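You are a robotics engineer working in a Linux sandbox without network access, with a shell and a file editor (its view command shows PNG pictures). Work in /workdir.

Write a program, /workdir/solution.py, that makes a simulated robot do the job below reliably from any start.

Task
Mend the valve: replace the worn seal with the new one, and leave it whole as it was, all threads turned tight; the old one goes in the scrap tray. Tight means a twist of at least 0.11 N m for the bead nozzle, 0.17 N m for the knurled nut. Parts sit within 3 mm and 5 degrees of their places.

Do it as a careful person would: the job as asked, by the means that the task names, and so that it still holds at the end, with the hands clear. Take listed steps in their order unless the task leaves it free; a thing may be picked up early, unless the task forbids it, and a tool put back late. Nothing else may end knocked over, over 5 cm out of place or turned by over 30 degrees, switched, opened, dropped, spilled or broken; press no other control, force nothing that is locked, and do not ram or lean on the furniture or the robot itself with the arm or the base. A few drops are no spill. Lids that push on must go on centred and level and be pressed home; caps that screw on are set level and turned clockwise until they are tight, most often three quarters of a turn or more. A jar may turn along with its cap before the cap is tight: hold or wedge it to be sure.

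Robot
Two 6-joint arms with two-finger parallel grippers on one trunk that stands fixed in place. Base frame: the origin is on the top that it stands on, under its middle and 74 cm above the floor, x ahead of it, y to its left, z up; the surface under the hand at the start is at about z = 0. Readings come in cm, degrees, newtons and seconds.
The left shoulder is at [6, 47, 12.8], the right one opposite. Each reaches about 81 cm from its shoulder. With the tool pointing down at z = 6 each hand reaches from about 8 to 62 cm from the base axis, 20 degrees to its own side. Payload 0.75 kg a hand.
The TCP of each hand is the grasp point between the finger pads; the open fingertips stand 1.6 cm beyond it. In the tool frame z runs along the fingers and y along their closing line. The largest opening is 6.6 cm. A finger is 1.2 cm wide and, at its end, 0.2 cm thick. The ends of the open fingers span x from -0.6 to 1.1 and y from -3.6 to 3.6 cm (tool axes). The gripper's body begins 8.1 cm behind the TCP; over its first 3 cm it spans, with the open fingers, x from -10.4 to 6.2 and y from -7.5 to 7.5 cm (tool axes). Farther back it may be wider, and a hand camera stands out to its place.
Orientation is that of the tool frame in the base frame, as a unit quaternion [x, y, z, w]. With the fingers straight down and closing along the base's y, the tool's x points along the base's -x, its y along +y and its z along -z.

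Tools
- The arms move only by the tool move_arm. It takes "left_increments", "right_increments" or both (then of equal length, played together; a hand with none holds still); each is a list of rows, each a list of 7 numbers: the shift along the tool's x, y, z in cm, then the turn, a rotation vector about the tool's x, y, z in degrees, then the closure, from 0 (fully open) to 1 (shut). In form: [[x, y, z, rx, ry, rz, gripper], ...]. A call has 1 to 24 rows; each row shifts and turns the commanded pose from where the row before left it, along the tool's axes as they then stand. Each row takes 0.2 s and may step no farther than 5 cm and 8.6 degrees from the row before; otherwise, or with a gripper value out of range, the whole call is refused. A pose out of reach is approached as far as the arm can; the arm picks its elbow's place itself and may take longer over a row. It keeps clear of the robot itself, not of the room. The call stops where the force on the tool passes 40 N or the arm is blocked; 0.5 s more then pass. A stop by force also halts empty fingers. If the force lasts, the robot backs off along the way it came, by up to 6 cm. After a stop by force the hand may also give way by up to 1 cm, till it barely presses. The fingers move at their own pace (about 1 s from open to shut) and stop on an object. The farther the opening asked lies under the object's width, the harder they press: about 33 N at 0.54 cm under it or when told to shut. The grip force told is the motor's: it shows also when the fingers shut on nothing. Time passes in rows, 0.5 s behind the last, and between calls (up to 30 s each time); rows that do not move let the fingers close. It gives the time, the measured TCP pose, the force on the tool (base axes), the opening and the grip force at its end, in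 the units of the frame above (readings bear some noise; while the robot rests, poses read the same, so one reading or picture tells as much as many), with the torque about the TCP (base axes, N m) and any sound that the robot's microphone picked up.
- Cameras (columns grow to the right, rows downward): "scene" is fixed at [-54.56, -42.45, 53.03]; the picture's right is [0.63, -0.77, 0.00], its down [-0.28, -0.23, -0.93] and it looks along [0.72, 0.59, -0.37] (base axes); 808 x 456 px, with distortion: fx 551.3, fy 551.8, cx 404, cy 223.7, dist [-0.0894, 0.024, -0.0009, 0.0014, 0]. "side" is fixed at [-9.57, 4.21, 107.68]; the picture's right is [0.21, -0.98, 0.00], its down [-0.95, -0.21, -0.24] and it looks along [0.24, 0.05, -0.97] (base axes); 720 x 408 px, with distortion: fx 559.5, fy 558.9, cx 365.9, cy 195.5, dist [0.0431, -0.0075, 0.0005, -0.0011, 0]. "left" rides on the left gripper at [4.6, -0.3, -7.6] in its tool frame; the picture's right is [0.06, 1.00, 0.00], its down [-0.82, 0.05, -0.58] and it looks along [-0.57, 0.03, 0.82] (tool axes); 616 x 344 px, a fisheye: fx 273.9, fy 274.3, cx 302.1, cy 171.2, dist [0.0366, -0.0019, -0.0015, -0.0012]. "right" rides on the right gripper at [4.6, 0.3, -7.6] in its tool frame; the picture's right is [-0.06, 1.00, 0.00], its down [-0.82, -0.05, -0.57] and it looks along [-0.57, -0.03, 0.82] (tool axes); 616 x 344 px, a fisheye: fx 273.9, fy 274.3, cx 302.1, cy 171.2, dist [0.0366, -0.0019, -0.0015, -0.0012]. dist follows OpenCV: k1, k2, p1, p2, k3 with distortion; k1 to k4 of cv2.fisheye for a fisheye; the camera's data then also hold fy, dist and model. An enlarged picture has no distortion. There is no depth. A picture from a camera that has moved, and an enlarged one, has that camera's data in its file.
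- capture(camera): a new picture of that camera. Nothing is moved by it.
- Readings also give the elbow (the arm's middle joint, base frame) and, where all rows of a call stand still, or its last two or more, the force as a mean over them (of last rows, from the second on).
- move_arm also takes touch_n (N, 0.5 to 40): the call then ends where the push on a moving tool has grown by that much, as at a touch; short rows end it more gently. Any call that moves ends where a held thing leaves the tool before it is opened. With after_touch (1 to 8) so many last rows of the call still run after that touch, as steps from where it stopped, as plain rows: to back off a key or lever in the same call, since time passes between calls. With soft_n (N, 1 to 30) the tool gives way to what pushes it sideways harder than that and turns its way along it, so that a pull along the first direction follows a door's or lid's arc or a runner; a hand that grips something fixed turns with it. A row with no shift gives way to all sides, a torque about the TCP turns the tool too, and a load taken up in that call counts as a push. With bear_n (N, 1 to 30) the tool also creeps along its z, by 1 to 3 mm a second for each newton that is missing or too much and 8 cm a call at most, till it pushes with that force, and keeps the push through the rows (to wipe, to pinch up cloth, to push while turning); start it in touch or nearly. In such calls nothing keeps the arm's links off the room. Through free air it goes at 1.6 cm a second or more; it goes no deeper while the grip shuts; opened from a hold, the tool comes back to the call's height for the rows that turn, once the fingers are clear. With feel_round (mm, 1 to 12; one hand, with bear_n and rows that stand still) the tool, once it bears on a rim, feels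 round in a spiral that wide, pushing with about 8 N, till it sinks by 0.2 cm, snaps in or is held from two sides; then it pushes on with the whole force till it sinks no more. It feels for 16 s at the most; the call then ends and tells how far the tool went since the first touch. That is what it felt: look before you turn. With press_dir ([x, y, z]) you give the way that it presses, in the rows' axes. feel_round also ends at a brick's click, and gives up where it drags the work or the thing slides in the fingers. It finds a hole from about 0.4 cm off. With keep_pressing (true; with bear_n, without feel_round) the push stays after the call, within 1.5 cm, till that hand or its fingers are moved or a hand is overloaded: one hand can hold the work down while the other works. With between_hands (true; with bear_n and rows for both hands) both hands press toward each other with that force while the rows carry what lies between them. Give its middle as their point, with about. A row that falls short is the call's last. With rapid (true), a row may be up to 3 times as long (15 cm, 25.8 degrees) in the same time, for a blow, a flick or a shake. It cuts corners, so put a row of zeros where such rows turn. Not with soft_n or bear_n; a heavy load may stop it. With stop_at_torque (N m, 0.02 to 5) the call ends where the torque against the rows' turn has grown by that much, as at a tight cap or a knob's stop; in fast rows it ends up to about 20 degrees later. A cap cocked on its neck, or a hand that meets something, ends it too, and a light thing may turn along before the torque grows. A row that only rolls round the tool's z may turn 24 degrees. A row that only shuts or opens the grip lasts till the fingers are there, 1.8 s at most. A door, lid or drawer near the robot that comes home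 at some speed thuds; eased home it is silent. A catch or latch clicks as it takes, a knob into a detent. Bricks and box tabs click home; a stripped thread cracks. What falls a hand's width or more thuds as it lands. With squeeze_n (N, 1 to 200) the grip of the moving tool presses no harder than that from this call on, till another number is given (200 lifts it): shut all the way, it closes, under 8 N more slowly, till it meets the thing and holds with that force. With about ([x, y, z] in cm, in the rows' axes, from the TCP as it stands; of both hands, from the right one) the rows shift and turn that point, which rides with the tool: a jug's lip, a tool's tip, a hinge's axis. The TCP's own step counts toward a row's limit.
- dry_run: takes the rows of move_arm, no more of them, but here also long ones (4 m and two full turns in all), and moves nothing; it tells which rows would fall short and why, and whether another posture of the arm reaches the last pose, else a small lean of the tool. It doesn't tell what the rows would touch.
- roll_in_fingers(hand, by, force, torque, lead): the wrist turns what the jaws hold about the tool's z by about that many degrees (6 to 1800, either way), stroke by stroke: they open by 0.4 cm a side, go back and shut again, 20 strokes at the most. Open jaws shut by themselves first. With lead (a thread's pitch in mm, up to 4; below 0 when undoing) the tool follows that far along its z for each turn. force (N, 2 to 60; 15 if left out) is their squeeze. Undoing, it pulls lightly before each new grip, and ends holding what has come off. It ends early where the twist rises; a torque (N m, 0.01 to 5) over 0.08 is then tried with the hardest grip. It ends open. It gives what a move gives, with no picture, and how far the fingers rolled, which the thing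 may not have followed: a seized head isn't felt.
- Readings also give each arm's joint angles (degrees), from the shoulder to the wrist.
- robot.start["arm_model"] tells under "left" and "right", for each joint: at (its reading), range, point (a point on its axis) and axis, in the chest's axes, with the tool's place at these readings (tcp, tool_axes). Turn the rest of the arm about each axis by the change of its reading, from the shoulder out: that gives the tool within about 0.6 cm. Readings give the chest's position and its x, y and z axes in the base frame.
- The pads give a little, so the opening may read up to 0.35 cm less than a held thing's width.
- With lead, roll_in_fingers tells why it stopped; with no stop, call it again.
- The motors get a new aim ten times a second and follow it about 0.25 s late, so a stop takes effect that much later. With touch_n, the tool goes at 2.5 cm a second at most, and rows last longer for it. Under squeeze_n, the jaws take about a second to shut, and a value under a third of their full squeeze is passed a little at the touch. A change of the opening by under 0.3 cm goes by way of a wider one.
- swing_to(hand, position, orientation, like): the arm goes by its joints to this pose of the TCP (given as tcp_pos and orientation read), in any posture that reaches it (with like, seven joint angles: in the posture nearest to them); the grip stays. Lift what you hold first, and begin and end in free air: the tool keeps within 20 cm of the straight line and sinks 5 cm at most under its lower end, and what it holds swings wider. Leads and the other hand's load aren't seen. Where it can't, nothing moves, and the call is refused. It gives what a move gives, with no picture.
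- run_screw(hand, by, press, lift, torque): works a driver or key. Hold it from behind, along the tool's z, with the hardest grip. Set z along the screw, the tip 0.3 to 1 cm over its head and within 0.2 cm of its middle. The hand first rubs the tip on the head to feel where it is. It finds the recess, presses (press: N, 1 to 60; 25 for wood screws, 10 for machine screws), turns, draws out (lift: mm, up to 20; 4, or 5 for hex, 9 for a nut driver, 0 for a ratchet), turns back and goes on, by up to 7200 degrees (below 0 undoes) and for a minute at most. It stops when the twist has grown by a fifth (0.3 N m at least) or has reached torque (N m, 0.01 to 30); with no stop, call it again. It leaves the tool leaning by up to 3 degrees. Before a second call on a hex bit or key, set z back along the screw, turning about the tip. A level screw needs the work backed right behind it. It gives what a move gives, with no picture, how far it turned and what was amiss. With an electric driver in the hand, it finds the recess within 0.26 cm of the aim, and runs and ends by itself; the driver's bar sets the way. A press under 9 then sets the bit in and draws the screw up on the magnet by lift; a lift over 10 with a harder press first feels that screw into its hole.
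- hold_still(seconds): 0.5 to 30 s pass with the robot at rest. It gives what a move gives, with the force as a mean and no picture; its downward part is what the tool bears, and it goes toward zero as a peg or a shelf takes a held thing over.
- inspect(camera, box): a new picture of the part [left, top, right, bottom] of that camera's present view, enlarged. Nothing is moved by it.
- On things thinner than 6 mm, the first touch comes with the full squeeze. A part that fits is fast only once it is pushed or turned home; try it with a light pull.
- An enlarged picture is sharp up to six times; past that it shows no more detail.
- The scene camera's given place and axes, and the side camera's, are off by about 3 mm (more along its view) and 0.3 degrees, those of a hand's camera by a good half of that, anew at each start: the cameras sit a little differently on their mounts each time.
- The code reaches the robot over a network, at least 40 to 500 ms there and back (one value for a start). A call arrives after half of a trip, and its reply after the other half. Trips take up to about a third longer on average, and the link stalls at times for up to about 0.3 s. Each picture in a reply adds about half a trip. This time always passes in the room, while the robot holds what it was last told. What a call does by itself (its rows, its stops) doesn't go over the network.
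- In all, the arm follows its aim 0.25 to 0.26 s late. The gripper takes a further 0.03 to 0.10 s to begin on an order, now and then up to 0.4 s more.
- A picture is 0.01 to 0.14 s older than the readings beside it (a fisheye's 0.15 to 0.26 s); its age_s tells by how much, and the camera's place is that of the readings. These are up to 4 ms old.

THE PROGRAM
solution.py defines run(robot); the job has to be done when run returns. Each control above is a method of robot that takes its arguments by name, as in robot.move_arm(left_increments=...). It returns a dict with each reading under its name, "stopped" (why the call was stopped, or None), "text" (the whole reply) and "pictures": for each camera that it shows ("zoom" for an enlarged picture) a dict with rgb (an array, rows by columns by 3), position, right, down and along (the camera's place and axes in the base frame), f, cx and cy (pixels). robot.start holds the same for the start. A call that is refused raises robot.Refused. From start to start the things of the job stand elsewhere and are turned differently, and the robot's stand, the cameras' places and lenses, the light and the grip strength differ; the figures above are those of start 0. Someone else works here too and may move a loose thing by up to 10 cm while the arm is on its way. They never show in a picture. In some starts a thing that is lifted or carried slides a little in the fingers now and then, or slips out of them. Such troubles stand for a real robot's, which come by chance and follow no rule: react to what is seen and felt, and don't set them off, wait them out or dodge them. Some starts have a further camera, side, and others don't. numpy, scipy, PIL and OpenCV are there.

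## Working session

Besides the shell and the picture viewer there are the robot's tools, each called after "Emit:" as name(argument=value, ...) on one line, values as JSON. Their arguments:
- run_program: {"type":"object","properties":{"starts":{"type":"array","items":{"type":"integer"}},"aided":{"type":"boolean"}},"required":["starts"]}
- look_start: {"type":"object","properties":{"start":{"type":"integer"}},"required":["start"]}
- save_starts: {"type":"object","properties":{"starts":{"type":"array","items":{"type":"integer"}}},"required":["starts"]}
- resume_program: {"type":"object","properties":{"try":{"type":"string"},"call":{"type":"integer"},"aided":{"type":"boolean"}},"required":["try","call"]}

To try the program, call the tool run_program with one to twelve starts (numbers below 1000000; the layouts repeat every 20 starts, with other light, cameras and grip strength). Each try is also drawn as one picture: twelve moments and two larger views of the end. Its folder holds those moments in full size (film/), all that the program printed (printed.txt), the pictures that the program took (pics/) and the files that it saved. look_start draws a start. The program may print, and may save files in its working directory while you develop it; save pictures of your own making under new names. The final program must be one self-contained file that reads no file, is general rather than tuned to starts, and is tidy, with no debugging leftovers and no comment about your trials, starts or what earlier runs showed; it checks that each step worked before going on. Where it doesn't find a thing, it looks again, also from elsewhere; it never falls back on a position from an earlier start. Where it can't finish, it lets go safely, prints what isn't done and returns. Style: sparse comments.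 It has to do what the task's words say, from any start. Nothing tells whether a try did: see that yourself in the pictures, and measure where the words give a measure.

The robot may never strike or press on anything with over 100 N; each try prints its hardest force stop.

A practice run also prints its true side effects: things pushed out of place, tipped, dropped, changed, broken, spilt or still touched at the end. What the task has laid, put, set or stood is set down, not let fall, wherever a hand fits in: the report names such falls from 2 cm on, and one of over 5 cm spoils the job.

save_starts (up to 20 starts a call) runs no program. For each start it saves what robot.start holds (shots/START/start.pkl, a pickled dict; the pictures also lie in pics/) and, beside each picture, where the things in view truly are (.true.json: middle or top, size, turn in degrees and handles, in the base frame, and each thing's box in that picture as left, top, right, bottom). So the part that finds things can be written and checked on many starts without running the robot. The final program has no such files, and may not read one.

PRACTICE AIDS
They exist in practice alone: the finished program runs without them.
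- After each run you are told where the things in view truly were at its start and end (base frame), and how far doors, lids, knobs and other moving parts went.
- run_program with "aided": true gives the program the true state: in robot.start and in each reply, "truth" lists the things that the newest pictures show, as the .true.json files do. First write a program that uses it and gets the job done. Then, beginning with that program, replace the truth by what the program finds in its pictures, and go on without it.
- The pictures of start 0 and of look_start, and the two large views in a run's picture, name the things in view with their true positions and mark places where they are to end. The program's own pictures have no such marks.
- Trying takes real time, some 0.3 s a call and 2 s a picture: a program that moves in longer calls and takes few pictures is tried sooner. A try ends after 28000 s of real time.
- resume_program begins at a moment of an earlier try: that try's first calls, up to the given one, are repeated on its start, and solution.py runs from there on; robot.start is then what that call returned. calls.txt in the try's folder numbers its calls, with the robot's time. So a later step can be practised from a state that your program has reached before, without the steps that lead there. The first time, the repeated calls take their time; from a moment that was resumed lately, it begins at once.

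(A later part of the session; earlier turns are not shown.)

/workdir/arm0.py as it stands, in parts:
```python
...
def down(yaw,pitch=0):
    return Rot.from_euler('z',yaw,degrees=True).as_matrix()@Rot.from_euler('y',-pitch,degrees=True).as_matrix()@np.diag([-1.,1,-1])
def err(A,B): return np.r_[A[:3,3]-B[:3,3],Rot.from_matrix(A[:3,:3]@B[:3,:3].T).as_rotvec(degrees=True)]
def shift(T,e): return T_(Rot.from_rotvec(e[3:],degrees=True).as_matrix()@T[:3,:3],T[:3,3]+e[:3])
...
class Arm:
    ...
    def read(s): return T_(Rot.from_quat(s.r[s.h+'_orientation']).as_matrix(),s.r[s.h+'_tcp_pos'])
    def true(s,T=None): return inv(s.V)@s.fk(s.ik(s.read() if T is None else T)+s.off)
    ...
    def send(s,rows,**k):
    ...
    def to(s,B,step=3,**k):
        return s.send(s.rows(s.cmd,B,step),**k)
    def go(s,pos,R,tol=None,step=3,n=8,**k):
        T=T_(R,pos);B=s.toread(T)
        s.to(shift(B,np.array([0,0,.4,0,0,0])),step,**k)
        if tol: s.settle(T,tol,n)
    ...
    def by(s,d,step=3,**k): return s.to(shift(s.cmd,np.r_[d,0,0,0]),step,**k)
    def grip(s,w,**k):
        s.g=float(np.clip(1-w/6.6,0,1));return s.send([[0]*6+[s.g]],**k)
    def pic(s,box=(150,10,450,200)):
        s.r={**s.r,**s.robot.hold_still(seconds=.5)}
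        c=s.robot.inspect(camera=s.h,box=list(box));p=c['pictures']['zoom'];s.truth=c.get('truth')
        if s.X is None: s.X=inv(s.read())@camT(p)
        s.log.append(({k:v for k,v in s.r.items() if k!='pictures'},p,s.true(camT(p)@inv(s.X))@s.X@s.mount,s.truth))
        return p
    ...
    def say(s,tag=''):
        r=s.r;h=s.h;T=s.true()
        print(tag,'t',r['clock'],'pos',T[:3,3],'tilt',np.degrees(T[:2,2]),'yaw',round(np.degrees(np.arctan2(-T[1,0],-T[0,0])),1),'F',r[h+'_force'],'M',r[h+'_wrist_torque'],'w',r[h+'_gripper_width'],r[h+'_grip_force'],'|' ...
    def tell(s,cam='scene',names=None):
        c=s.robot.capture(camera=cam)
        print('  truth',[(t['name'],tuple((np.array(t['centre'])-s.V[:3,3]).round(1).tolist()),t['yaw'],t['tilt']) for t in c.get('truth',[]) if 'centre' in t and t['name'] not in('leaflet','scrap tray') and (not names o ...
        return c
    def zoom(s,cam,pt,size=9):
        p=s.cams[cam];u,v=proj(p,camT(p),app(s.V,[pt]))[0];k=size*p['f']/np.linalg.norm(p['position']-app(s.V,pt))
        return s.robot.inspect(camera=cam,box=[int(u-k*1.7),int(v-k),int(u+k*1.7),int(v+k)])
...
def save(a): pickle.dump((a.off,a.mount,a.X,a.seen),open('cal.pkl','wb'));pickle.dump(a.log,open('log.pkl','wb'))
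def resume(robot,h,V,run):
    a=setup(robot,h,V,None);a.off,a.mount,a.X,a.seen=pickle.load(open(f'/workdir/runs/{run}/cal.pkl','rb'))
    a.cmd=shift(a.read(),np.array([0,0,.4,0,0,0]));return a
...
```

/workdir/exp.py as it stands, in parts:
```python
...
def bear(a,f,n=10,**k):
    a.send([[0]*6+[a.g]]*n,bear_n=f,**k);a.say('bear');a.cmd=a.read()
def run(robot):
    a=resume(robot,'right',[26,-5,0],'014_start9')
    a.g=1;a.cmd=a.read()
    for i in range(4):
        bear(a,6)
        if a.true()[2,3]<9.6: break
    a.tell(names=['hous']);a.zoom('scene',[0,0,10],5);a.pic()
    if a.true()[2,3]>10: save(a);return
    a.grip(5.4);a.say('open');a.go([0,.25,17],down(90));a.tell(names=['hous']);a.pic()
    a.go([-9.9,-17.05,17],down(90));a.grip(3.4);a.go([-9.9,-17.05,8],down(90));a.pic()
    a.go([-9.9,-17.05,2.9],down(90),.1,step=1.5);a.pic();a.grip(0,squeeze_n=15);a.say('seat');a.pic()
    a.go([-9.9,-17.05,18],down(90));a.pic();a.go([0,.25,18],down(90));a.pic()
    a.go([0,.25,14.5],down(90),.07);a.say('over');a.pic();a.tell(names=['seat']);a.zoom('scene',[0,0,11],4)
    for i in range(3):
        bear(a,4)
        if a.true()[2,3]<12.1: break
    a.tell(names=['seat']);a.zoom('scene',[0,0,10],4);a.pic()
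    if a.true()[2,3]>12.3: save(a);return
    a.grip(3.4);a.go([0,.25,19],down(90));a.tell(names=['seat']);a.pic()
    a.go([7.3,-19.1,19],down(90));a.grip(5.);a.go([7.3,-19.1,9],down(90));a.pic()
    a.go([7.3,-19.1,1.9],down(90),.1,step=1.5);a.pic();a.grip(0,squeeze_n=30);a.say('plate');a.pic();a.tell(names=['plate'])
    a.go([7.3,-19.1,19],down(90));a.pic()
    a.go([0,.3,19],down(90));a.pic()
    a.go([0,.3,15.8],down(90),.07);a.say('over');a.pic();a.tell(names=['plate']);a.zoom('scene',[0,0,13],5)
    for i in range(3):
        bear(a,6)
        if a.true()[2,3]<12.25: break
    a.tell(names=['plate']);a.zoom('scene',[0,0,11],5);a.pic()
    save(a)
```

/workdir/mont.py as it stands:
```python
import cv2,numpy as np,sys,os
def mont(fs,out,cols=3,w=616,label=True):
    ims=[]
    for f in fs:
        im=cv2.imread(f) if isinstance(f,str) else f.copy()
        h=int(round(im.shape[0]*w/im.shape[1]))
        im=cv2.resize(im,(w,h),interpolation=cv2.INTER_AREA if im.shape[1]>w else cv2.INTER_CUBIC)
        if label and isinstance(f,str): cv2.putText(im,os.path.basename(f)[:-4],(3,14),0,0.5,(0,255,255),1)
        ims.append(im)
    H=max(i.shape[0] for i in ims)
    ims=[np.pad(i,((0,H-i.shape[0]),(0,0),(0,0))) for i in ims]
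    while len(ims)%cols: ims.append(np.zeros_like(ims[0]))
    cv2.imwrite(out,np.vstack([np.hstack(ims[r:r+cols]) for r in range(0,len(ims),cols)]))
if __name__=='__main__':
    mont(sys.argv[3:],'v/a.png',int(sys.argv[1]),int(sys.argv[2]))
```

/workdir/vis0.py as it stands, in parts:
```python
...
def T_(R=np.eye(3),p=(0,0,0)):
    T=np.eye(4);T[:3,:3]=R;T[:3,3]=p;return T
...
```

View /workdir/v/a.png

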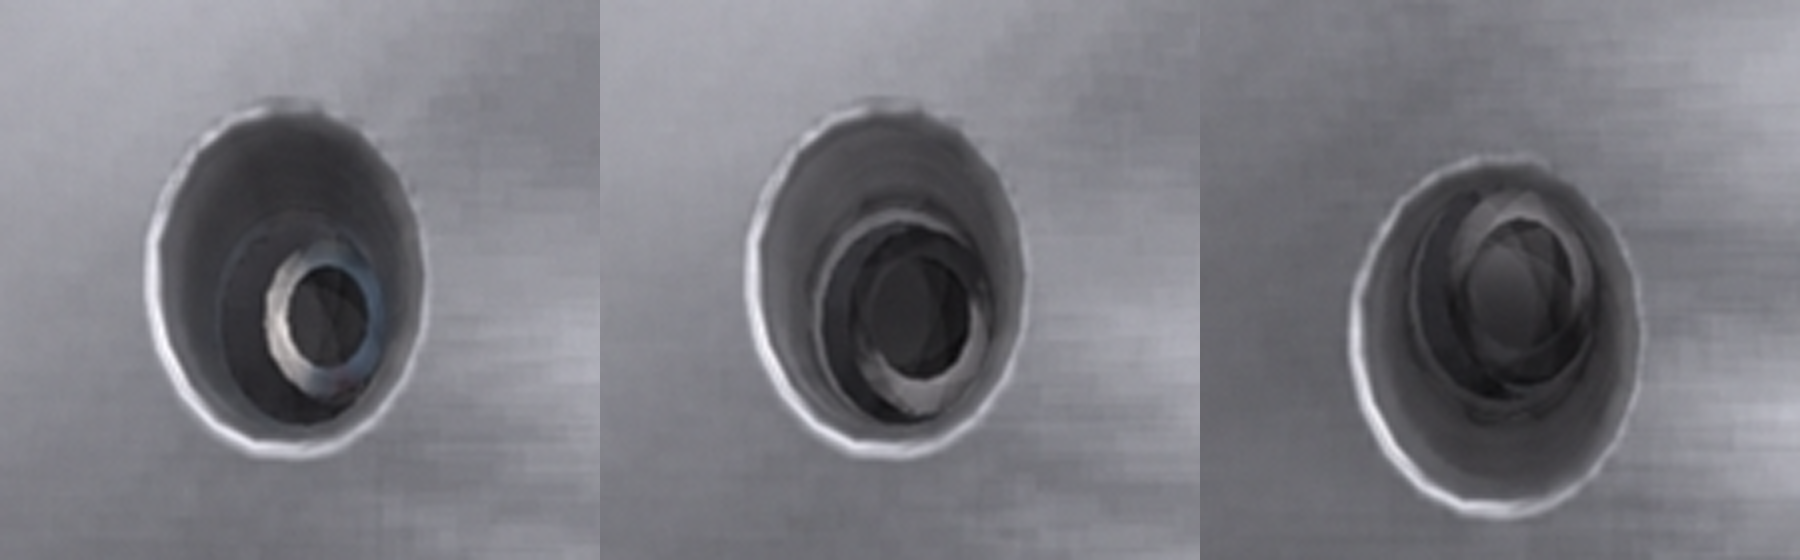

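```bash
cd /workdir; python3 - <<'EOF'
s=open('exp.py').read()
s=s[:s.index('def run(')]+'''def wig(a,r,dz,yaw=0,n=8,laps=1,**k):
    th=np.arange(n*laps+1)*2*np.pi/n;P=np.c_[r*np.cos(th),r*np.sin(th),np.linspace(0,dz,len(th)),0*th,0*th,yaw*np.sin(2*th)]
    P=np.vstack([0*P[0],P,[0,0,dz,0,0,0]]);a.send([[float(x) for x in d]+[a.g] for d in np.diff(P,axis=0)],**k);a.say('wig')
def run(robot):
    a=resume(robot,'right',[26,-5,0],'014_start9')
    a.g=1;a.cmd=a.read();a.say('start')
    for i in range(12):
        wig(a,.25,.4 if i<4 else .8,1)
        a.tell(names=['hous'])
        if a.true()[2,3]<9.6: break
    a.zoom('scene',[0,0,10],5);a.pic()
    save(a)
'''
open('exp.py','w').write(s)
EOF
cat vis0.py arm0.py exp.py > solution.py
```

```text
(no output)
```

Emit:
resume_program(try="runs/014_start9", call=418, aided=true)

```text
start 9: the program ran to its end; ended at 616 s after 18 calls; force stops 1, the hardest at 43 N; side effects: av housing is still touched; picture: runs/016_start9/film.png
truly, at the start (base frame, cm): seal middle [22.3, -23.8, 1.0], turned 19.0 degrees; valve housing middle [25.2, -5.0, 8.6], turned -90.0 degrees; nozzle plate middle [26.0, -5.0, 11.6], turned -90.0 degrees; bead nozzle middle [26.0, -5.0, 14.5], turned -90.0 degrees; knurled nut middle [26.0, -0.4, 13.0], turned -90.0 degrees; knurled nut middle [26.0, -9.6, 13.0], turned -90.0 degrees; scrap tray top [17.5, 28.0, 0.4], turned -90.0 degrees; leaflet middle [46.2, -10.1, 13.3], turned -97.0 degrees; scrap tray middle [17.5, 28.0, 1.3], turned -90.0 degrees
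truly, at the end (base frame, cm): seal middle [26.0, -5.0, 8.0], turned 19.0 degrees; valve housing middle [25.3, -4.9, 13.2], turned -90.0 degrees; needle seat middle [16.1, -22.3, 1.2], turned -91.0 degrees; nozzle plate middle [33.3, -24.4, 1.4], turned -91.0 degrees; bead nozzle middle [33.3, -24.4, 4.3], turned -91.0 degrees; knurled nut middle [16.1, -18.1, 1.0], turned 108.0 degrees; knurled nut middle [16.1, -14.0, 1.0], turned -98.0 degrees; worn seal middle [15.8, -6.2, 1.0], turned -91.0 degrees; scrap tray top [17.5, 28.0, 0.4], turned -90.0 degrees; leaflet middle [46.8, -10.0, 13.3], turned -95.0 degrees; scrap tray middle [17.5, 28.0, 1.3], turned -90.0 degrees
start t 591.0 pos [-0.02  0.26 14.33] tilt [ 0.   -0.45] yaw 90.3 F [-2.9, -4.4, -4.5] M [0.16, -0.05, -0.04] w 3.94 32.9 | 1.65 times; it has an f, cx and cy of its own
wig t 594.8 pos [-0.03  0.34 14.01] tilt [ 0.16 -0.45] yaw 90.3 F [-0.8, -1.5, -0.1] M [-0.15, 0.04, -0.03] w 3.94 32.3 | 
  truth [('valve housing', (-0.7, 0.1, 13.2), -90.0, 5)]
wig t 598.0 pos [-0.04  0.34 14.  ] tilt [0.25 0.12] yaw 90.4 F [-2.1, -3.2, 1.1] M [-0.07, -0.05, -0.02] w 3.94 32.5 | 
  truth [('valve housing', (-0.7, 0.1, 13.2), -90.0, 5)]
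wig t 601.3 pos [-0.04  0.33 13.99] tilt [0.33 0.68] yaw 90.4 F [-2.4, -3.9, 6.9] M [-0.25, 0.03, -0.04] w 3.94 33.1 | 
  truth [('valve housing', (-0.7, 0.1, 13.2), -90.0, 5)]
wig t 604.6 pos [-0.05  0.34 13.98] tilt [0.57 0.76] yaw 90.4 F [-2.4, -3.7, 11.1] M [-0.3, 0.12, 0.0] w 3.94 32.4 | 
  truth [('valve housing', (-0.7, 0.1, 13.2), -90.0, 5)]
wig t 607.9 pos [-0.08  0.33 13.97] tilt [0.9  1.57] yaw 90.5 F [-4.4, -8.2, 17.5] M [-0.31, 0.11, -0.01] w 3.94 32.6 | 
  truth [('valve housing', (-0.7, 0.1, 13.2), -90.0, 5)]
wig t 611.2 pos [-0.09  0.34 13.91] tilt [1.15 2.14] yaw 90.4 F [-6.6, -12.9, 26.8] M [-0.22, 0.22, 0.01] w 3.94 32.8 | 
  truth [('valve housing', (-0.7, 0.1, 13.2), -90.0, 5)]
  stopped: stopped in row 9 (right hand): the force on the tool passed its limit at 43 N (the reading
ABORT t 614.1 pos [-0.08  0.34 13.88] tilt [1.14 2.46] yaw 90.5 F [-0.9, -3.1, -4.4] M [0.28, -0.07, 0.0] w 3.99 32.5 | stops so far: 1, the hardest at 43 N
```

```bash
cd /workdir; head -c -1900 runs/016_start9/printed.txt; tail -1 runs/016_start9/calls.txt
```

```text
436 616.1 s inspect
```

```bash
cd /workdir; python3 - <<'EOF'
s=open('exp.py').read()
s=s[:s.index('def run(')]+'''def run(robot):
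    a=resume(robot,'right',[26,-5,0],'014_start9')
    a.g=1;a.cmd=a.read();a.say('start')
    a.go([-.12,.3,16.1],down(90),.04)
    for i in range(22):
        a.by([0,0,-.4],step=.2,touch_n=8);a.say('down')
        if a.r['stopped']: break
        if i in(3,6): a.pic((260,10,330,80))
        e=err(T_(down(90),[-.12,.3,0]),a.true());e[2]=0
        a.cmd0=a.cmd;a.to(shift(a.cmd,e*.5))
    a.tell(names=['hous'])
    a.zoom('scene',[0,0,10],5);a.pic()
    save(a)
'''
open('exp.py','w').write(s)
EOF
cat vis0.py arm0.py exp.py > solution.py
```

```text
(no output)
```

Emit:
resume_program(try="runs/014_start9", call=411, aided=true)

```text
start 9: the program ran to its end; ended at 645 s after 55 calls; force stops 0; side effects: av housing is still touched; picture: runs/017_start9/film.png
truly, at the start (base frame, cm): seal middle [22.3, -23.8, 1.0], turned 19.0 degrees; valve housing middle [25.2, -5.0, 8.6], turned -90.0 degrees; nozzle plate middle [26.0, -5.0, 11.6], turned -90.0 degrees; bead nozzle middle [26.0, -5.0, 14.5], turned -90.0 degrees; knurled nut middle [26.0, -0.4, 13.0], turned -90.0 degrees; knurled nut middle [26.0, -9.6, 13.0], turned -90.0 degrees; scrap tray top [17.5, 28.0, 0.4], turned -90.0 degrees; leaflet middle [46.2, -10.1, 13.3], turned -97.0 degrees; scrap tray middle [17.5, 28.0, 1.3], turned -90.0 degrees
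truly, at the end (base frame, cm): seal middle [26.0, -5.0, 8.0], turned 19.0 degrees; valve housing middle [25.2, -4.9, 8.6], turned -90.0 degrees; needle seat middle [16.1, -22.3, 1.2], turned -91.0 degrees; nozzle plate middle [33.3, -24.4, 1.4], turned -91.0 degrees; bead nozzle middle [33.3, -24.4, 4.3], turned -91.0 degrees; knurled nut middle [16.1, -18.1, 1.0], turned 108.0 degrees; knurled nut middle [16.1, -14.0, 1.0], turned -98.0 degrees; worn seal middle [15.8, -6.2, 1.0], turned -91.0 degrees; scrap tray top [17.5, 28.0, 0.4], turned -90.0 degrees; leaflet middle [46.8, -10.0, 13.3], turned -95.0 degrees; scrap tray middle [17.5, 28.0, 1.3], turned -90.0 degrees
.8] M [-0.13, 0.02, -0.02] w 3.94 32.6 | 
down t 591.4 pos [-0.02  0.28 15.09] tilt [-0.23 -0.05] yaw 89.9 F [1.4, 2.8, -2.4] M [-0.09, 0.02, 0.0] w 3.94 32.6 | 
down t 593.7 pos [-0.03  0.24 14.74] tilt [-0.23 -0.05] yaw 89.9 F [1.2, 2.8, -2.7] M [-0.05, 0.12, -0.01] w 3.94 33.4 | 
down t 598.0 pos [-0.05  0.25 14.5 ] tilt [-0.15  0.04] yaw 90.0 F [1.1, 2.0, -2.7] M [-0.1, 0.09, 0.0] w 3.94 32.9 | 
down t 600.5 pos [-0.08  0.34 14.22] tilt [0.01 0.2 ] yaw 90.1 F [0.8, 1.2, -2.4] M [-0.1, 0.11, -0.01] w 3.94 32.4 | 
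down t 603.0 pos [-0.14  0.29 13.81] tilt [0.   0.21] yaw 90.1 F [1.0, 2.4, -2.1] M [-0.07, 0.08, -0.03] w 3.94 32.1 | 
down t 607.1 pos [-0.09  0.32 13.53] tilt [0.08 0.45] yaw 90.1 F [0.3, 0.6, -2.4] M [-0.08, 0.1, -0.01] w 3.94 33.2 | 
down t 609.6 pos [-0.09  0.29 13.21] tilt [0.32 0.21] yaw 90.1 F [-0.6, -0.2, -2.0] M [-0.06, 0.1, 0.01] w 3.94 32.7 | 
down t 611.9 pos [-0.13  0.25 12.88] tilt [0.23 0.13] yaw 90.2 F [0.4, -0.2, -2.5] M [-0.09, 0.09, 0.0] w 3.94 32.6 | 
down t 614.3 pos [-0.17  0.24 12.41] tilt [-0.1  -0.34] yaw 90.0 F [-0.3, -1.0, -2.1] M [-0.1, 0.07, -0.04] w 3.94 33.1 | 
down t 616.7 pos [-0.09  0.34 12.04] tilt [0.14 0.06] yaw 90.1 F [0.2, 0.7, -2.1] M [-0.1, 0.1, 0.0] w 3.94 33.1 | 
down t 619.2 pos [-0.13  0.35 11.71] tilt [0.13 0.06] yaw 90.1 F [0.0, 0.5, -1.4] M [-0.05, 0.09, 0.0] w 3.94 32.8 | 
down t 621.7 pos [-0.15  0.33 11.35] tilt [0.21 0.15] yaw 90.2 F [-0.2, 0.7, -1.7] M [-0.05, 0.09, 0.0] w 3.94 33.0 | 
down t 624.1 pos [-0.15  0.3  10.9 ] tilt [-0.13 -0.18] yaw 90.1 F [-0.4, 0.0, -2.0] M [-0.11, 0.03, 0.02] w 3.94 32.7 | 
down t 626.5 pos [-0.12  0.31 10.51] tilt [-0.13 -0.18] yaw 90.1 F [0.2, -0.1, -2.5] M [-0.08, 0.04, 0.04] w 3.94 33.3 | 
down t 628.9 pos [-0.12  0.34 10.15] tilt [-0.14 -0.17] yaw 90.1 F [-1.0, -0.5, -1.6] M [-0.14, 0.09, -0.04] w 3.94 33.0 | 
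down t 631.4 pos [-0.15  0.27  9.66] tilt [ 0.01 -0.  ] yaw 90.2 F [-0.5, 0.6, -2.0] M [-0.06, 0.04, 0.0] w 3.94 32.6 | 
down t 633.8 pos [-0.14  0.35  9.41] tilt [0.09 0.08] yaw 90.2 F [0.5, 0.8, 0.7] M [-0.32, 0.0, 0.02] w 3.94 32.9 | 
down t 636.3 pos [-0.14  0.35  9.38] tilt [0.09 0.24] yaw 90.2 F [-0.2, -0.4, 11.5] M [-0.46, 0.21, 0.02] w 3.94 32.6 | 
down t 638.8 pos [-0.15  0.36  9.38] tilt [0.09 0.57] yaw 90.1 F [-1.5, -1.8, 14.7] M [-0.48, 0.1, 0.09] w 3.94 32.6 | 
down t 641.2 pos [-0.15  0.36  9.38] tilt [0.09 0.89] yaw 90.1 F [-1.6, -4.1, 17.7] M [-0.43, 0.26, 0.06] w 3.94 32.8 | 
  truth [('valve housing', (-0.8, 0.1, 8.6), -90.0, 0)]
```

```bash
cd /workdir; head -c -1900 runs/017_start9/printed.txt; tail -1 runs/017_start9/calls.txt
```

```text
start t 583.4 pos [ 0.02  0.33 16.13] tilt [ 0.34 -0.29] yaw 90.1 F [-0.3, -0.5, -2.8] M [0.04, -0.03, -0.01] w 3.94 32.9 | 7.53 times; it has an f, cx and cy of its own
  settle 0 [-0.02 -0.01  0.03 -0.44  0.14 -0.07]
down t 586.8 pos [-0.12  0.3  16.06] tilt [-0.14 -0.28] yaw 89.9 F [0.9, 1.7, -1.7] M [-0.1, 0.04, 0.0] w 3.94 32.5 | 
down t 589.0 pos [-0.1   0.38 15.81] tilt [-0.06 -0.2 ] yaw 89.9 F [0.2, 1.6, -1.8] M [-0.13, 0.02, -0.02] w 3.94 32.6 | 
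down t 591.4 pos [-0.02  0.28 15.09] tilt [-0.23 -0.05] yaw 89.9 F [1.4, 2.8, -2.4] M [-0.09, 0.02, 0.0] w 3.94 32.6 | 
down t 593.7 pos [-0.03  0.24 14.74] tilt [-0.23 -0.05] yaw 89.9 F [1.2, 2.8, -2.7] M [-0.05, 0.12, -0.01] w 3.94 33.4 | 
down t 598.0 pos [-0.05  0.25 14.5 ] tilt [-0.15  0.04] yaw 90.0 F [1.1, 2.0, -2.7] M [-0.1, 0.09, 0.0] w 3.94 32.9 | 
down t 600.5 pos [-0.08  0.34 14.22] tilt [0.01 0.2 ] yaw 90.1 F [0.8, 1.2, -2.4] M [-0.1, 0.11, -0.01] w 3.94 32.4 | 
down t 603.0 pos [-0.14  0.29 13.81] tilt [0.   0.21] yaw 90.1 F [1.0, 2.4, -2466 644.7 s inspect
```

```bash
cd /workdir; python3 - <<'EOF'
s=open('exp.py').read()
s=s[:s.index('def run(')]+'''def sink(a,x,y,z,yaw=90,dz=.4,n=20):
    for i in range(n):
        e=err(T_(down(yaw),[x,y,0]),a.true());e[2]=0;e*=.5;e[2]=-dz
        a.to(shift(a.cmd,e),step=.2,touch_n=6);a.say('down')
        if a.r['stopped'] or a.true()[2,3]<z or a.r[a.h+'_force'][2]>9: break
def run(robot):
    a=resume(robot,'right',[26,-5,0],'017_start9')
    a.g=1;a.cmd=a.read();a.say('start')
    a.grip(5.4);a.say('open');a.go([0,.25,17],down(90));a.tell(names=['hous']);a.pic()
    a.go([-9.9,-17.05,17],down(90));a.grip(3.4);a.go([-9.9,-17.05,8],down(90));a.pic()
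    a.go([-9.9,-17.05,2.9],down(90),.1,step=1.5);a.pic();a.grip(0,squeeze_n=15);a.say('seat');a.pic()
    a.go([-9.9,-17.05,18],down(90));a.pic();a.go([0,.25,18],down(90));a.pic()
    a.go([-.1,.25,14.5],down(90),.07);a.say('over');a.pic();a.tell(names=['seat']);a.zoom('scene',[0,0,11],4)
    sink(a,-.1,.25,11.8)
    a.tell(names=['seat']);a.zoom('scene',[0,0,10],4);a.pic()
    if a.true()[2,3]>12.3: save(a);return
    a.grip(3.4);a.go([0,.25,19],down(90));a.tell(names=['seat']);a.pic()
    a.go([7.3,-19.1,19],down(90));a.grip(5.);a.go([7.3,-19.1,9],down(90));a.pic()
    a.go([7.3,-19.1,1.9],down(89),.1,step=1.5);a.pic();a.grip(0,squeeze_n=30);a.say('plate');a.pic();a.tell(names=['plate'])
    a.go([7.3,-19.1,19],down(90));a.pic()
    a.go([0,.3,19],down(90));a.pic()
    a.go([-.1,.3,15.8],down(90),.07);a.say('over');a.pic();a.tell(names=['plate']);a.zoom('scene',[0,0,13],5)
    sink(a,-.1,.3,12)
    a.tell(names=['plate']);a.zoom('scene',[0,0,11],5);a.pic()
    save(a)
'''
open('exp.py','w').write(s)
EOF
cat vis0.py arm0.py exp.py > solution.py
```

```text
(no output)
```

Emit:
resume_program(try="runs/017_start9", call=466, aided=true)

```text
start 9: the program ran to its end; ended at 690 s after 41 calls; force stops 0; side effects: av seat is still touched; picture: runs/018_start9/film.png
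truly, at the start (base frame, cm): seal middle [22.3, -23.8, 1.0], turned 19.0 degrees; valve housing middle [25.2, -5.0, 8.6], turned -90.0 degrees; nozzle plate middle [26.0, -5.0, 11.6], turned -90.0 degrees; bead nozzle middle [26.0, -5.0, 14.5], turned -90.0 degrees; knurled nut middle [26.0, -0.4, 13.0], turned -90.0 degrees; knurled nut middle [26.0, -9.6, 13.0], turned -90.0 degrees; scrap tray top [17.5, 28.0, 0.4], turned -90.0 degrees; leaflet middle [46.2, -10.1, 13.3], turned -97.0 degrees; scrap tray middle [17.5, 28.0, 1.3], turned -90.0 degrees
truly, at the end (base frame, cm): seal middle [26.0, -5.0, 8.0], turned 19.0 degrees; valve housing middle [25.2, -5.0, 8.6], turned -90.0 degrees; needle seat middle [26.0, -5.0, 11.4], turned -91.0 degrees; nozzle plate middle [33.3, -24.4, 1.4], turned -91.0 degrees; bead nozzle middle [33.3, -24.4, 4.3], turned -91.0 degrees; knurled nut middle [16.1, -18.1, 1.0], turned 108.0 degrees; knurled nut middle [16.1, -14.0, 1.0], turned -98.0 degrees; worn seal middle [15.8, -6.2, 1.0], turned -91.0 degrees; scrap tray top [17.5, 28.0, 0.4], turned -90.0 degrees; leaflet middle [46.8, -10.0, 13.3], turned -95.0 degrees; scrap tray middle [17.5, 28.0, 1.3], turned -90.0 degrees
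start t 645.1 pos [-0.17  0.23  9.42] tilt [-0.24 -0.24] yaw 89.9 F [-2.9, -3.4, 0.7] M [0.37, -0.1, 0.01] w 3.95 33.3 | 1.65 times; it has an f, cx and cy of its own
open t 647.5 pos [-0.15  0.17  9.25] tilt [-0.25 -0.55] yaw 89.6 F [-1.7, -2.7, -0.4] M [0.08, -0.02, 0.0] w 5.36 0.0 | 
  truth [('valve housing', (-0.8, 0.0, 8.6), -90.0, 0)]
  settle 2 [ 0.07 -0.02 -0.01  0.06 -0.06 -0.12]
seat t 665.1 pos [ -9.9  -17.16   2.72] tilt [ 0.04 -0.25] yaw 89.8 F [0.6, 0.6, 4.5] M [-0.1, -0.01, 0.05] w 1.94 13.4 | 
  settle 1 [ 0.   -0.02  0.12 -0.11 -0.17 -0.19]
over t 677.0 pos [-0.1   0.23 14.62] tilt [ 0.17 -0.11] yaw 89.8 F [0.9, 0.0, 2.1] M [-0.15, 0.04, 0.01] w 1.94 12.7 | 
  truth [('needle seat', (0.0, 0.0, 13.1), -91.0, 0)]
down t 681.1 pos [-0.06  0.32 14.19] tilt [ 0.09 -0.03] yaw 89.9 F [0.2, 0.3, 1.3] M [-0.09, 0.03, -0.01] w 1.94 12.6 | 
down t 682.5 pos [-0.09  0.26 13.76] tilt [ 0.   -0.11] yaw 89.9 F [-0.3, -0.6, 0.6] M [-0.14, 0.01, 0.04] w 1.94 13.0 | 
down t 684.0 pos [-0.07  0.29 13.45] tilt [ 0.08 -0.03] yaw 89.9 F [-0.1, 0.5, 1.8] M [-0.12, 0.03, 0.03] w 1.94 13.3 | 
down t 685.5 pos [-0.06  0.26 13.  ] tilt [ 0.07 -0.03] yaw 90.0 F [-0.2, 0.6, 1.3] M [-0.11, 0.02, 0.02] w 1.94 12.8 | 
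  stopped: stopped in row 3 (right hand): the force on the tool changed by as much as was asked; the 
down t 687.0 pos [-0.07  0.21 12.88] tilt [-0.09 -0.03] yaw 90.0 F [-0.1, -1.8, -1.4] M [0.11, -0.06, 0.03] w 1.94 13.3 | 
  truth [('needle seat', (0.0, 0.0, 11.4), -91.0, 1)]
```

```bash
cd /workdir; head -c -1900 runs/018_start9/printed.txt; tail -1 runs/018_start9/calls.txt
```

```text
507 689.6 s inspect
```

```bash
cd /workdir; python3 mont.py 3 600 $(ls runs/018_start9/pics/*zoom.png | tail -9); python3 - <<'EOF'
s=open('exp.py').read()
i=s.index('def run(')
s=s[:i]+'''def run(robot):
    a=resume(robot,'right',[26,-5,0],'018_start9')
    a.g=1;a.cmd=a.read();a.say('start')
    bear(a,6,n=2,feel_round=3)
    a.tell(names=['seat','hous']);a.zoom('scene',[0,0,10],4);a.pic()
'''+s[s.index("    if a.true()[2,3]>12.3"):]
open('exp.py','w').write(s)
EOF
cat vis0.py arm0.py exp.py > solution.py
```

```text
(no output)
```

View /workdir/v/a.png

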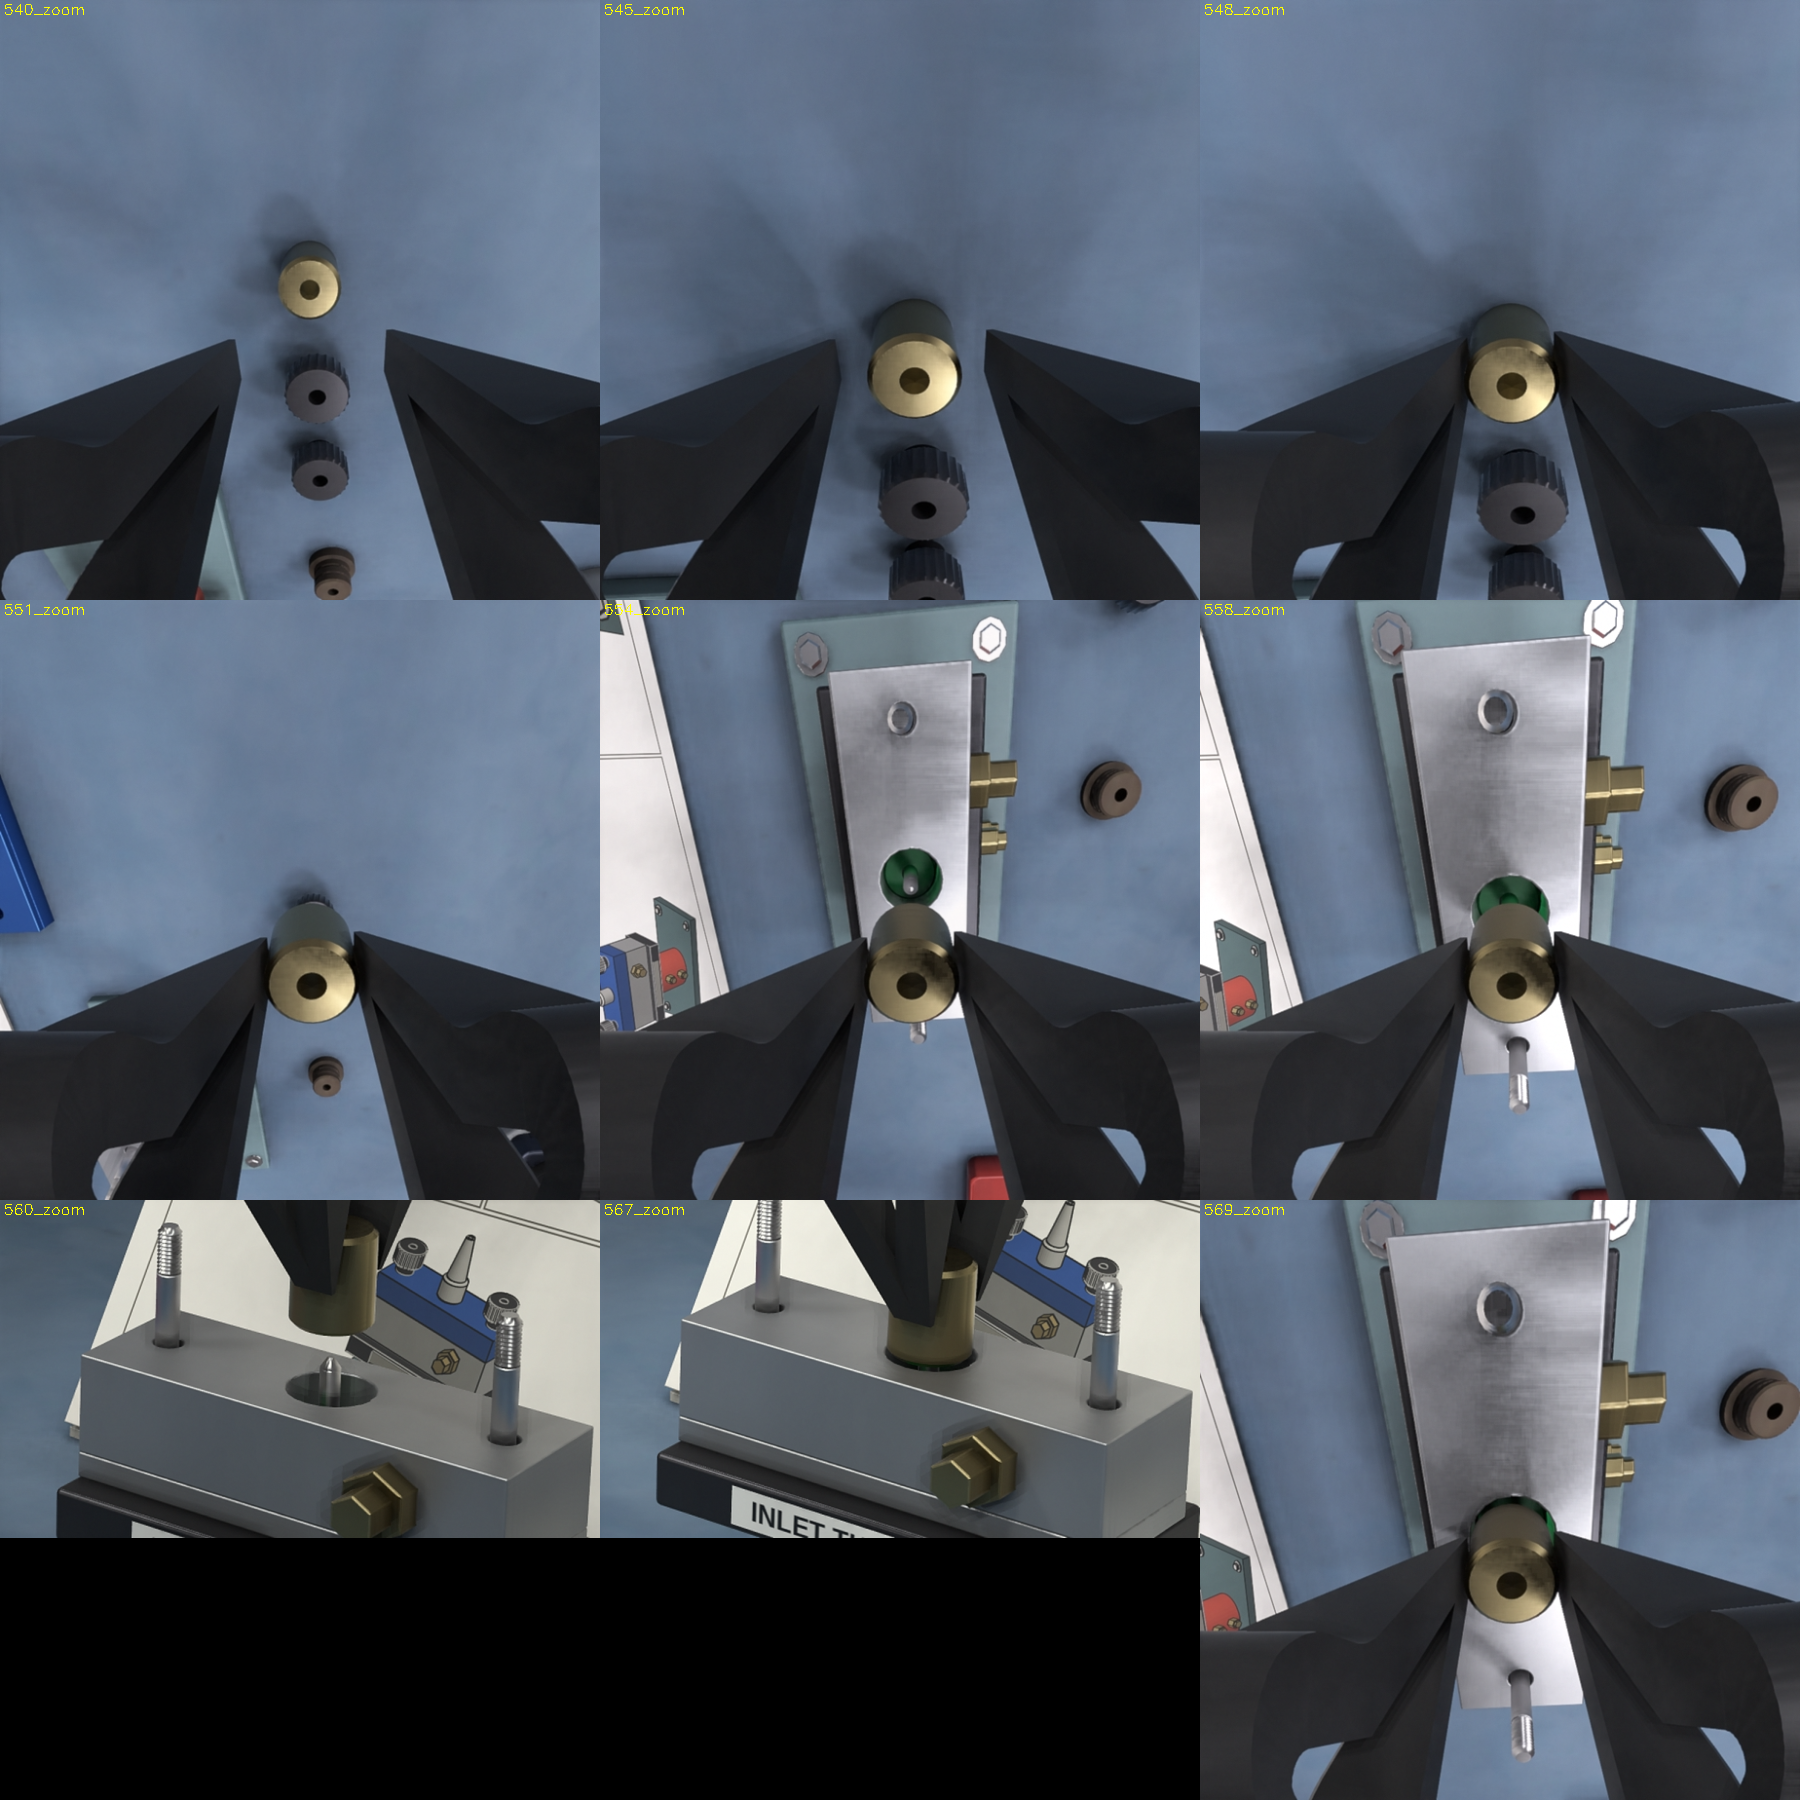

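Emit:
resume_program(try="runs/018_start9", call=507, aided=true)

```text
start 9: the program ran to its end; ended at 753 s after 51 calls; force stops 0; side effects: av plate is still touched; picture: runs/019_start9/film.png
truly, at the start (base frame, cm): seal middle [22.3, -23.8, 1.0], turned 19.0 degrees; valve housing middle [25.2, -5.0, 8.6], turned -90.0 degrees; nozzle plate middle [26.0, -5.0, 11.6], turned -90.0 degrees; bead nozzle middle [26.0, -5.0, 14.5], turned -90.0 degrees; knurled nut middle [26.0, -0.4, 13.0], turned -90.0 degrees; knurled nut middle [26.0, -9.6, 13.0], turned -90.0 degrees; scrap tray top [17.5, 28.0, 0.4], turned -90.0 degrees; leaflet middle [46.2, -10.1, 13.3], turned -97.0 degrees; scrap tray middle [17.5, 28.0, 1.3], turned -90.0 degrees
truly, at the end (base frame, cm): valve housing middle [25.2, -5.0, 8.6], turned -90.0 degrees; needle seat middle [26.0, -5.2, 11.2], turned -91.0 degrees; nozzle plate middle [25.9, -4.8, 14.6], turned -90.0 degrees; bead nozzle middle [25.9, -4.7, 17.6], turned -90.0 degrees; knurled nut middle [16.1, -18.1, 1.0], turned 108.0 degrees; knurled nut middle [16.1, -14.0, 1.0], turned -98.0 degrees; worn seal middle [15.8, -6.2, 1.0], turned -91.0 degrees; scrap tray top [17.5, 28.0, 0.4], turned -90.0 degrees; leaflet middle [47.0, -10.0, 13.3], turned -95.0 degrees; scrap tray middle [17.5, 28.0, 1.3], turned -90.0 degrees
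start t 689.6 pos [-0.07  0.19 12.88] tilt [-0.09 -0.03] yaw 89.9 F [-1.3, -0.9, -0.6] M [0.09, -0.06, 0.01] w 1.93 13.2 | 1.65 times; it has an f, cx and cy of its own
  stopped: stopped in row 2 (right hand): it sank and bears again, or is held from two sides; the com
bear t 702.2 pos [-0.1   0.19 12.15] tilt [-0.27 -0.2 ] yaw 90.3 F [-1.1, -0.9, -0.7] M [0.04, -0.08, 0.0] w 1.93 12.7 | the right tool went since the first touch: [-0.04, -0.03, -0.71]
  truth [('valve housing', (-0.8, 0.0, 8.6), -90.0, 0), ('needle seat', (0.0, -0.2, 11.2), -91.0, 13)]
  truth [('needle seat', (0.0, -0.2, 11.2), -91.0, 13)]
  settle 3 [ 0.01 -0.09 -0.11 -0.31  0.05 -0.24]
plate t 724.6 pos [  7.32 -19.28   1.77] tilt [-0.05 -0.32] yaw 88.8 F [-0.8, 0.5, 4.9] M [-0.02, -0.09, -0.01] w 3.96 32.8 | 
  truth [('nozzle plate', (7.3, -19.4, 1.4), -91.0, 0)]
  settle 5 [-0.06  0.03  0.02 -0.04  0.22  0.14]
over t 741.5 pos [-0.16  0.33 15.82] tilt [-0.22 -0.04] yaw 90.1 F [-2.8, -3.8, -4.9] M [0.05, -0.08, -0.02] w 3.96 32.5 | 
  truth [('nozzle plate', (-0.1, 0.3, 15.3), -90.0, 0)]
down t 745.6 pos [-0.06  0.46 15.62] tilt [-0.06  0.28] yaw 90.0 F [1.1, 0.0, -0.8] M [-0.11, 0.13, 0.01] w 3.96 32.6 | 
down t 747.0 pos [-0.09  0.38 15.13] tilt [-0.06  0.12] yaw 90.1 F [1.5, 2.3, 4.3] M [-0.37, 0.11, -0.01] w 3.96 33.1 | 
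down t 748.5 pos [-0.09  0.39 15.11] tilt [0.18 0.2 ] yaw 90.2 F [0.5, 1.6, 5.1] M [0.16, 0.09, 0.02] w 3.96 33.3 | 
  stopped: stopped in row 3 (right hand): the force on the tool changed by as much as was asked; the 
down t 750.0 pos [-0.11  0.36 15.11] tilt [0.26 0.28] yaw 90.3 F [-1.2, -2.7, -2.9] M [0.15, -0.07, -0.01] w 3.96 33.1 | 
  truth [('nozzle plate', (0.0, 0.3, 14.6), -90.0, 0)]
```

```bash
cd /workdir; head -c -1900 runs/019_start9/printed.txt; tail -1 runs/019_start9/calls.txt
```

```text
558 752.6 s inspect
```

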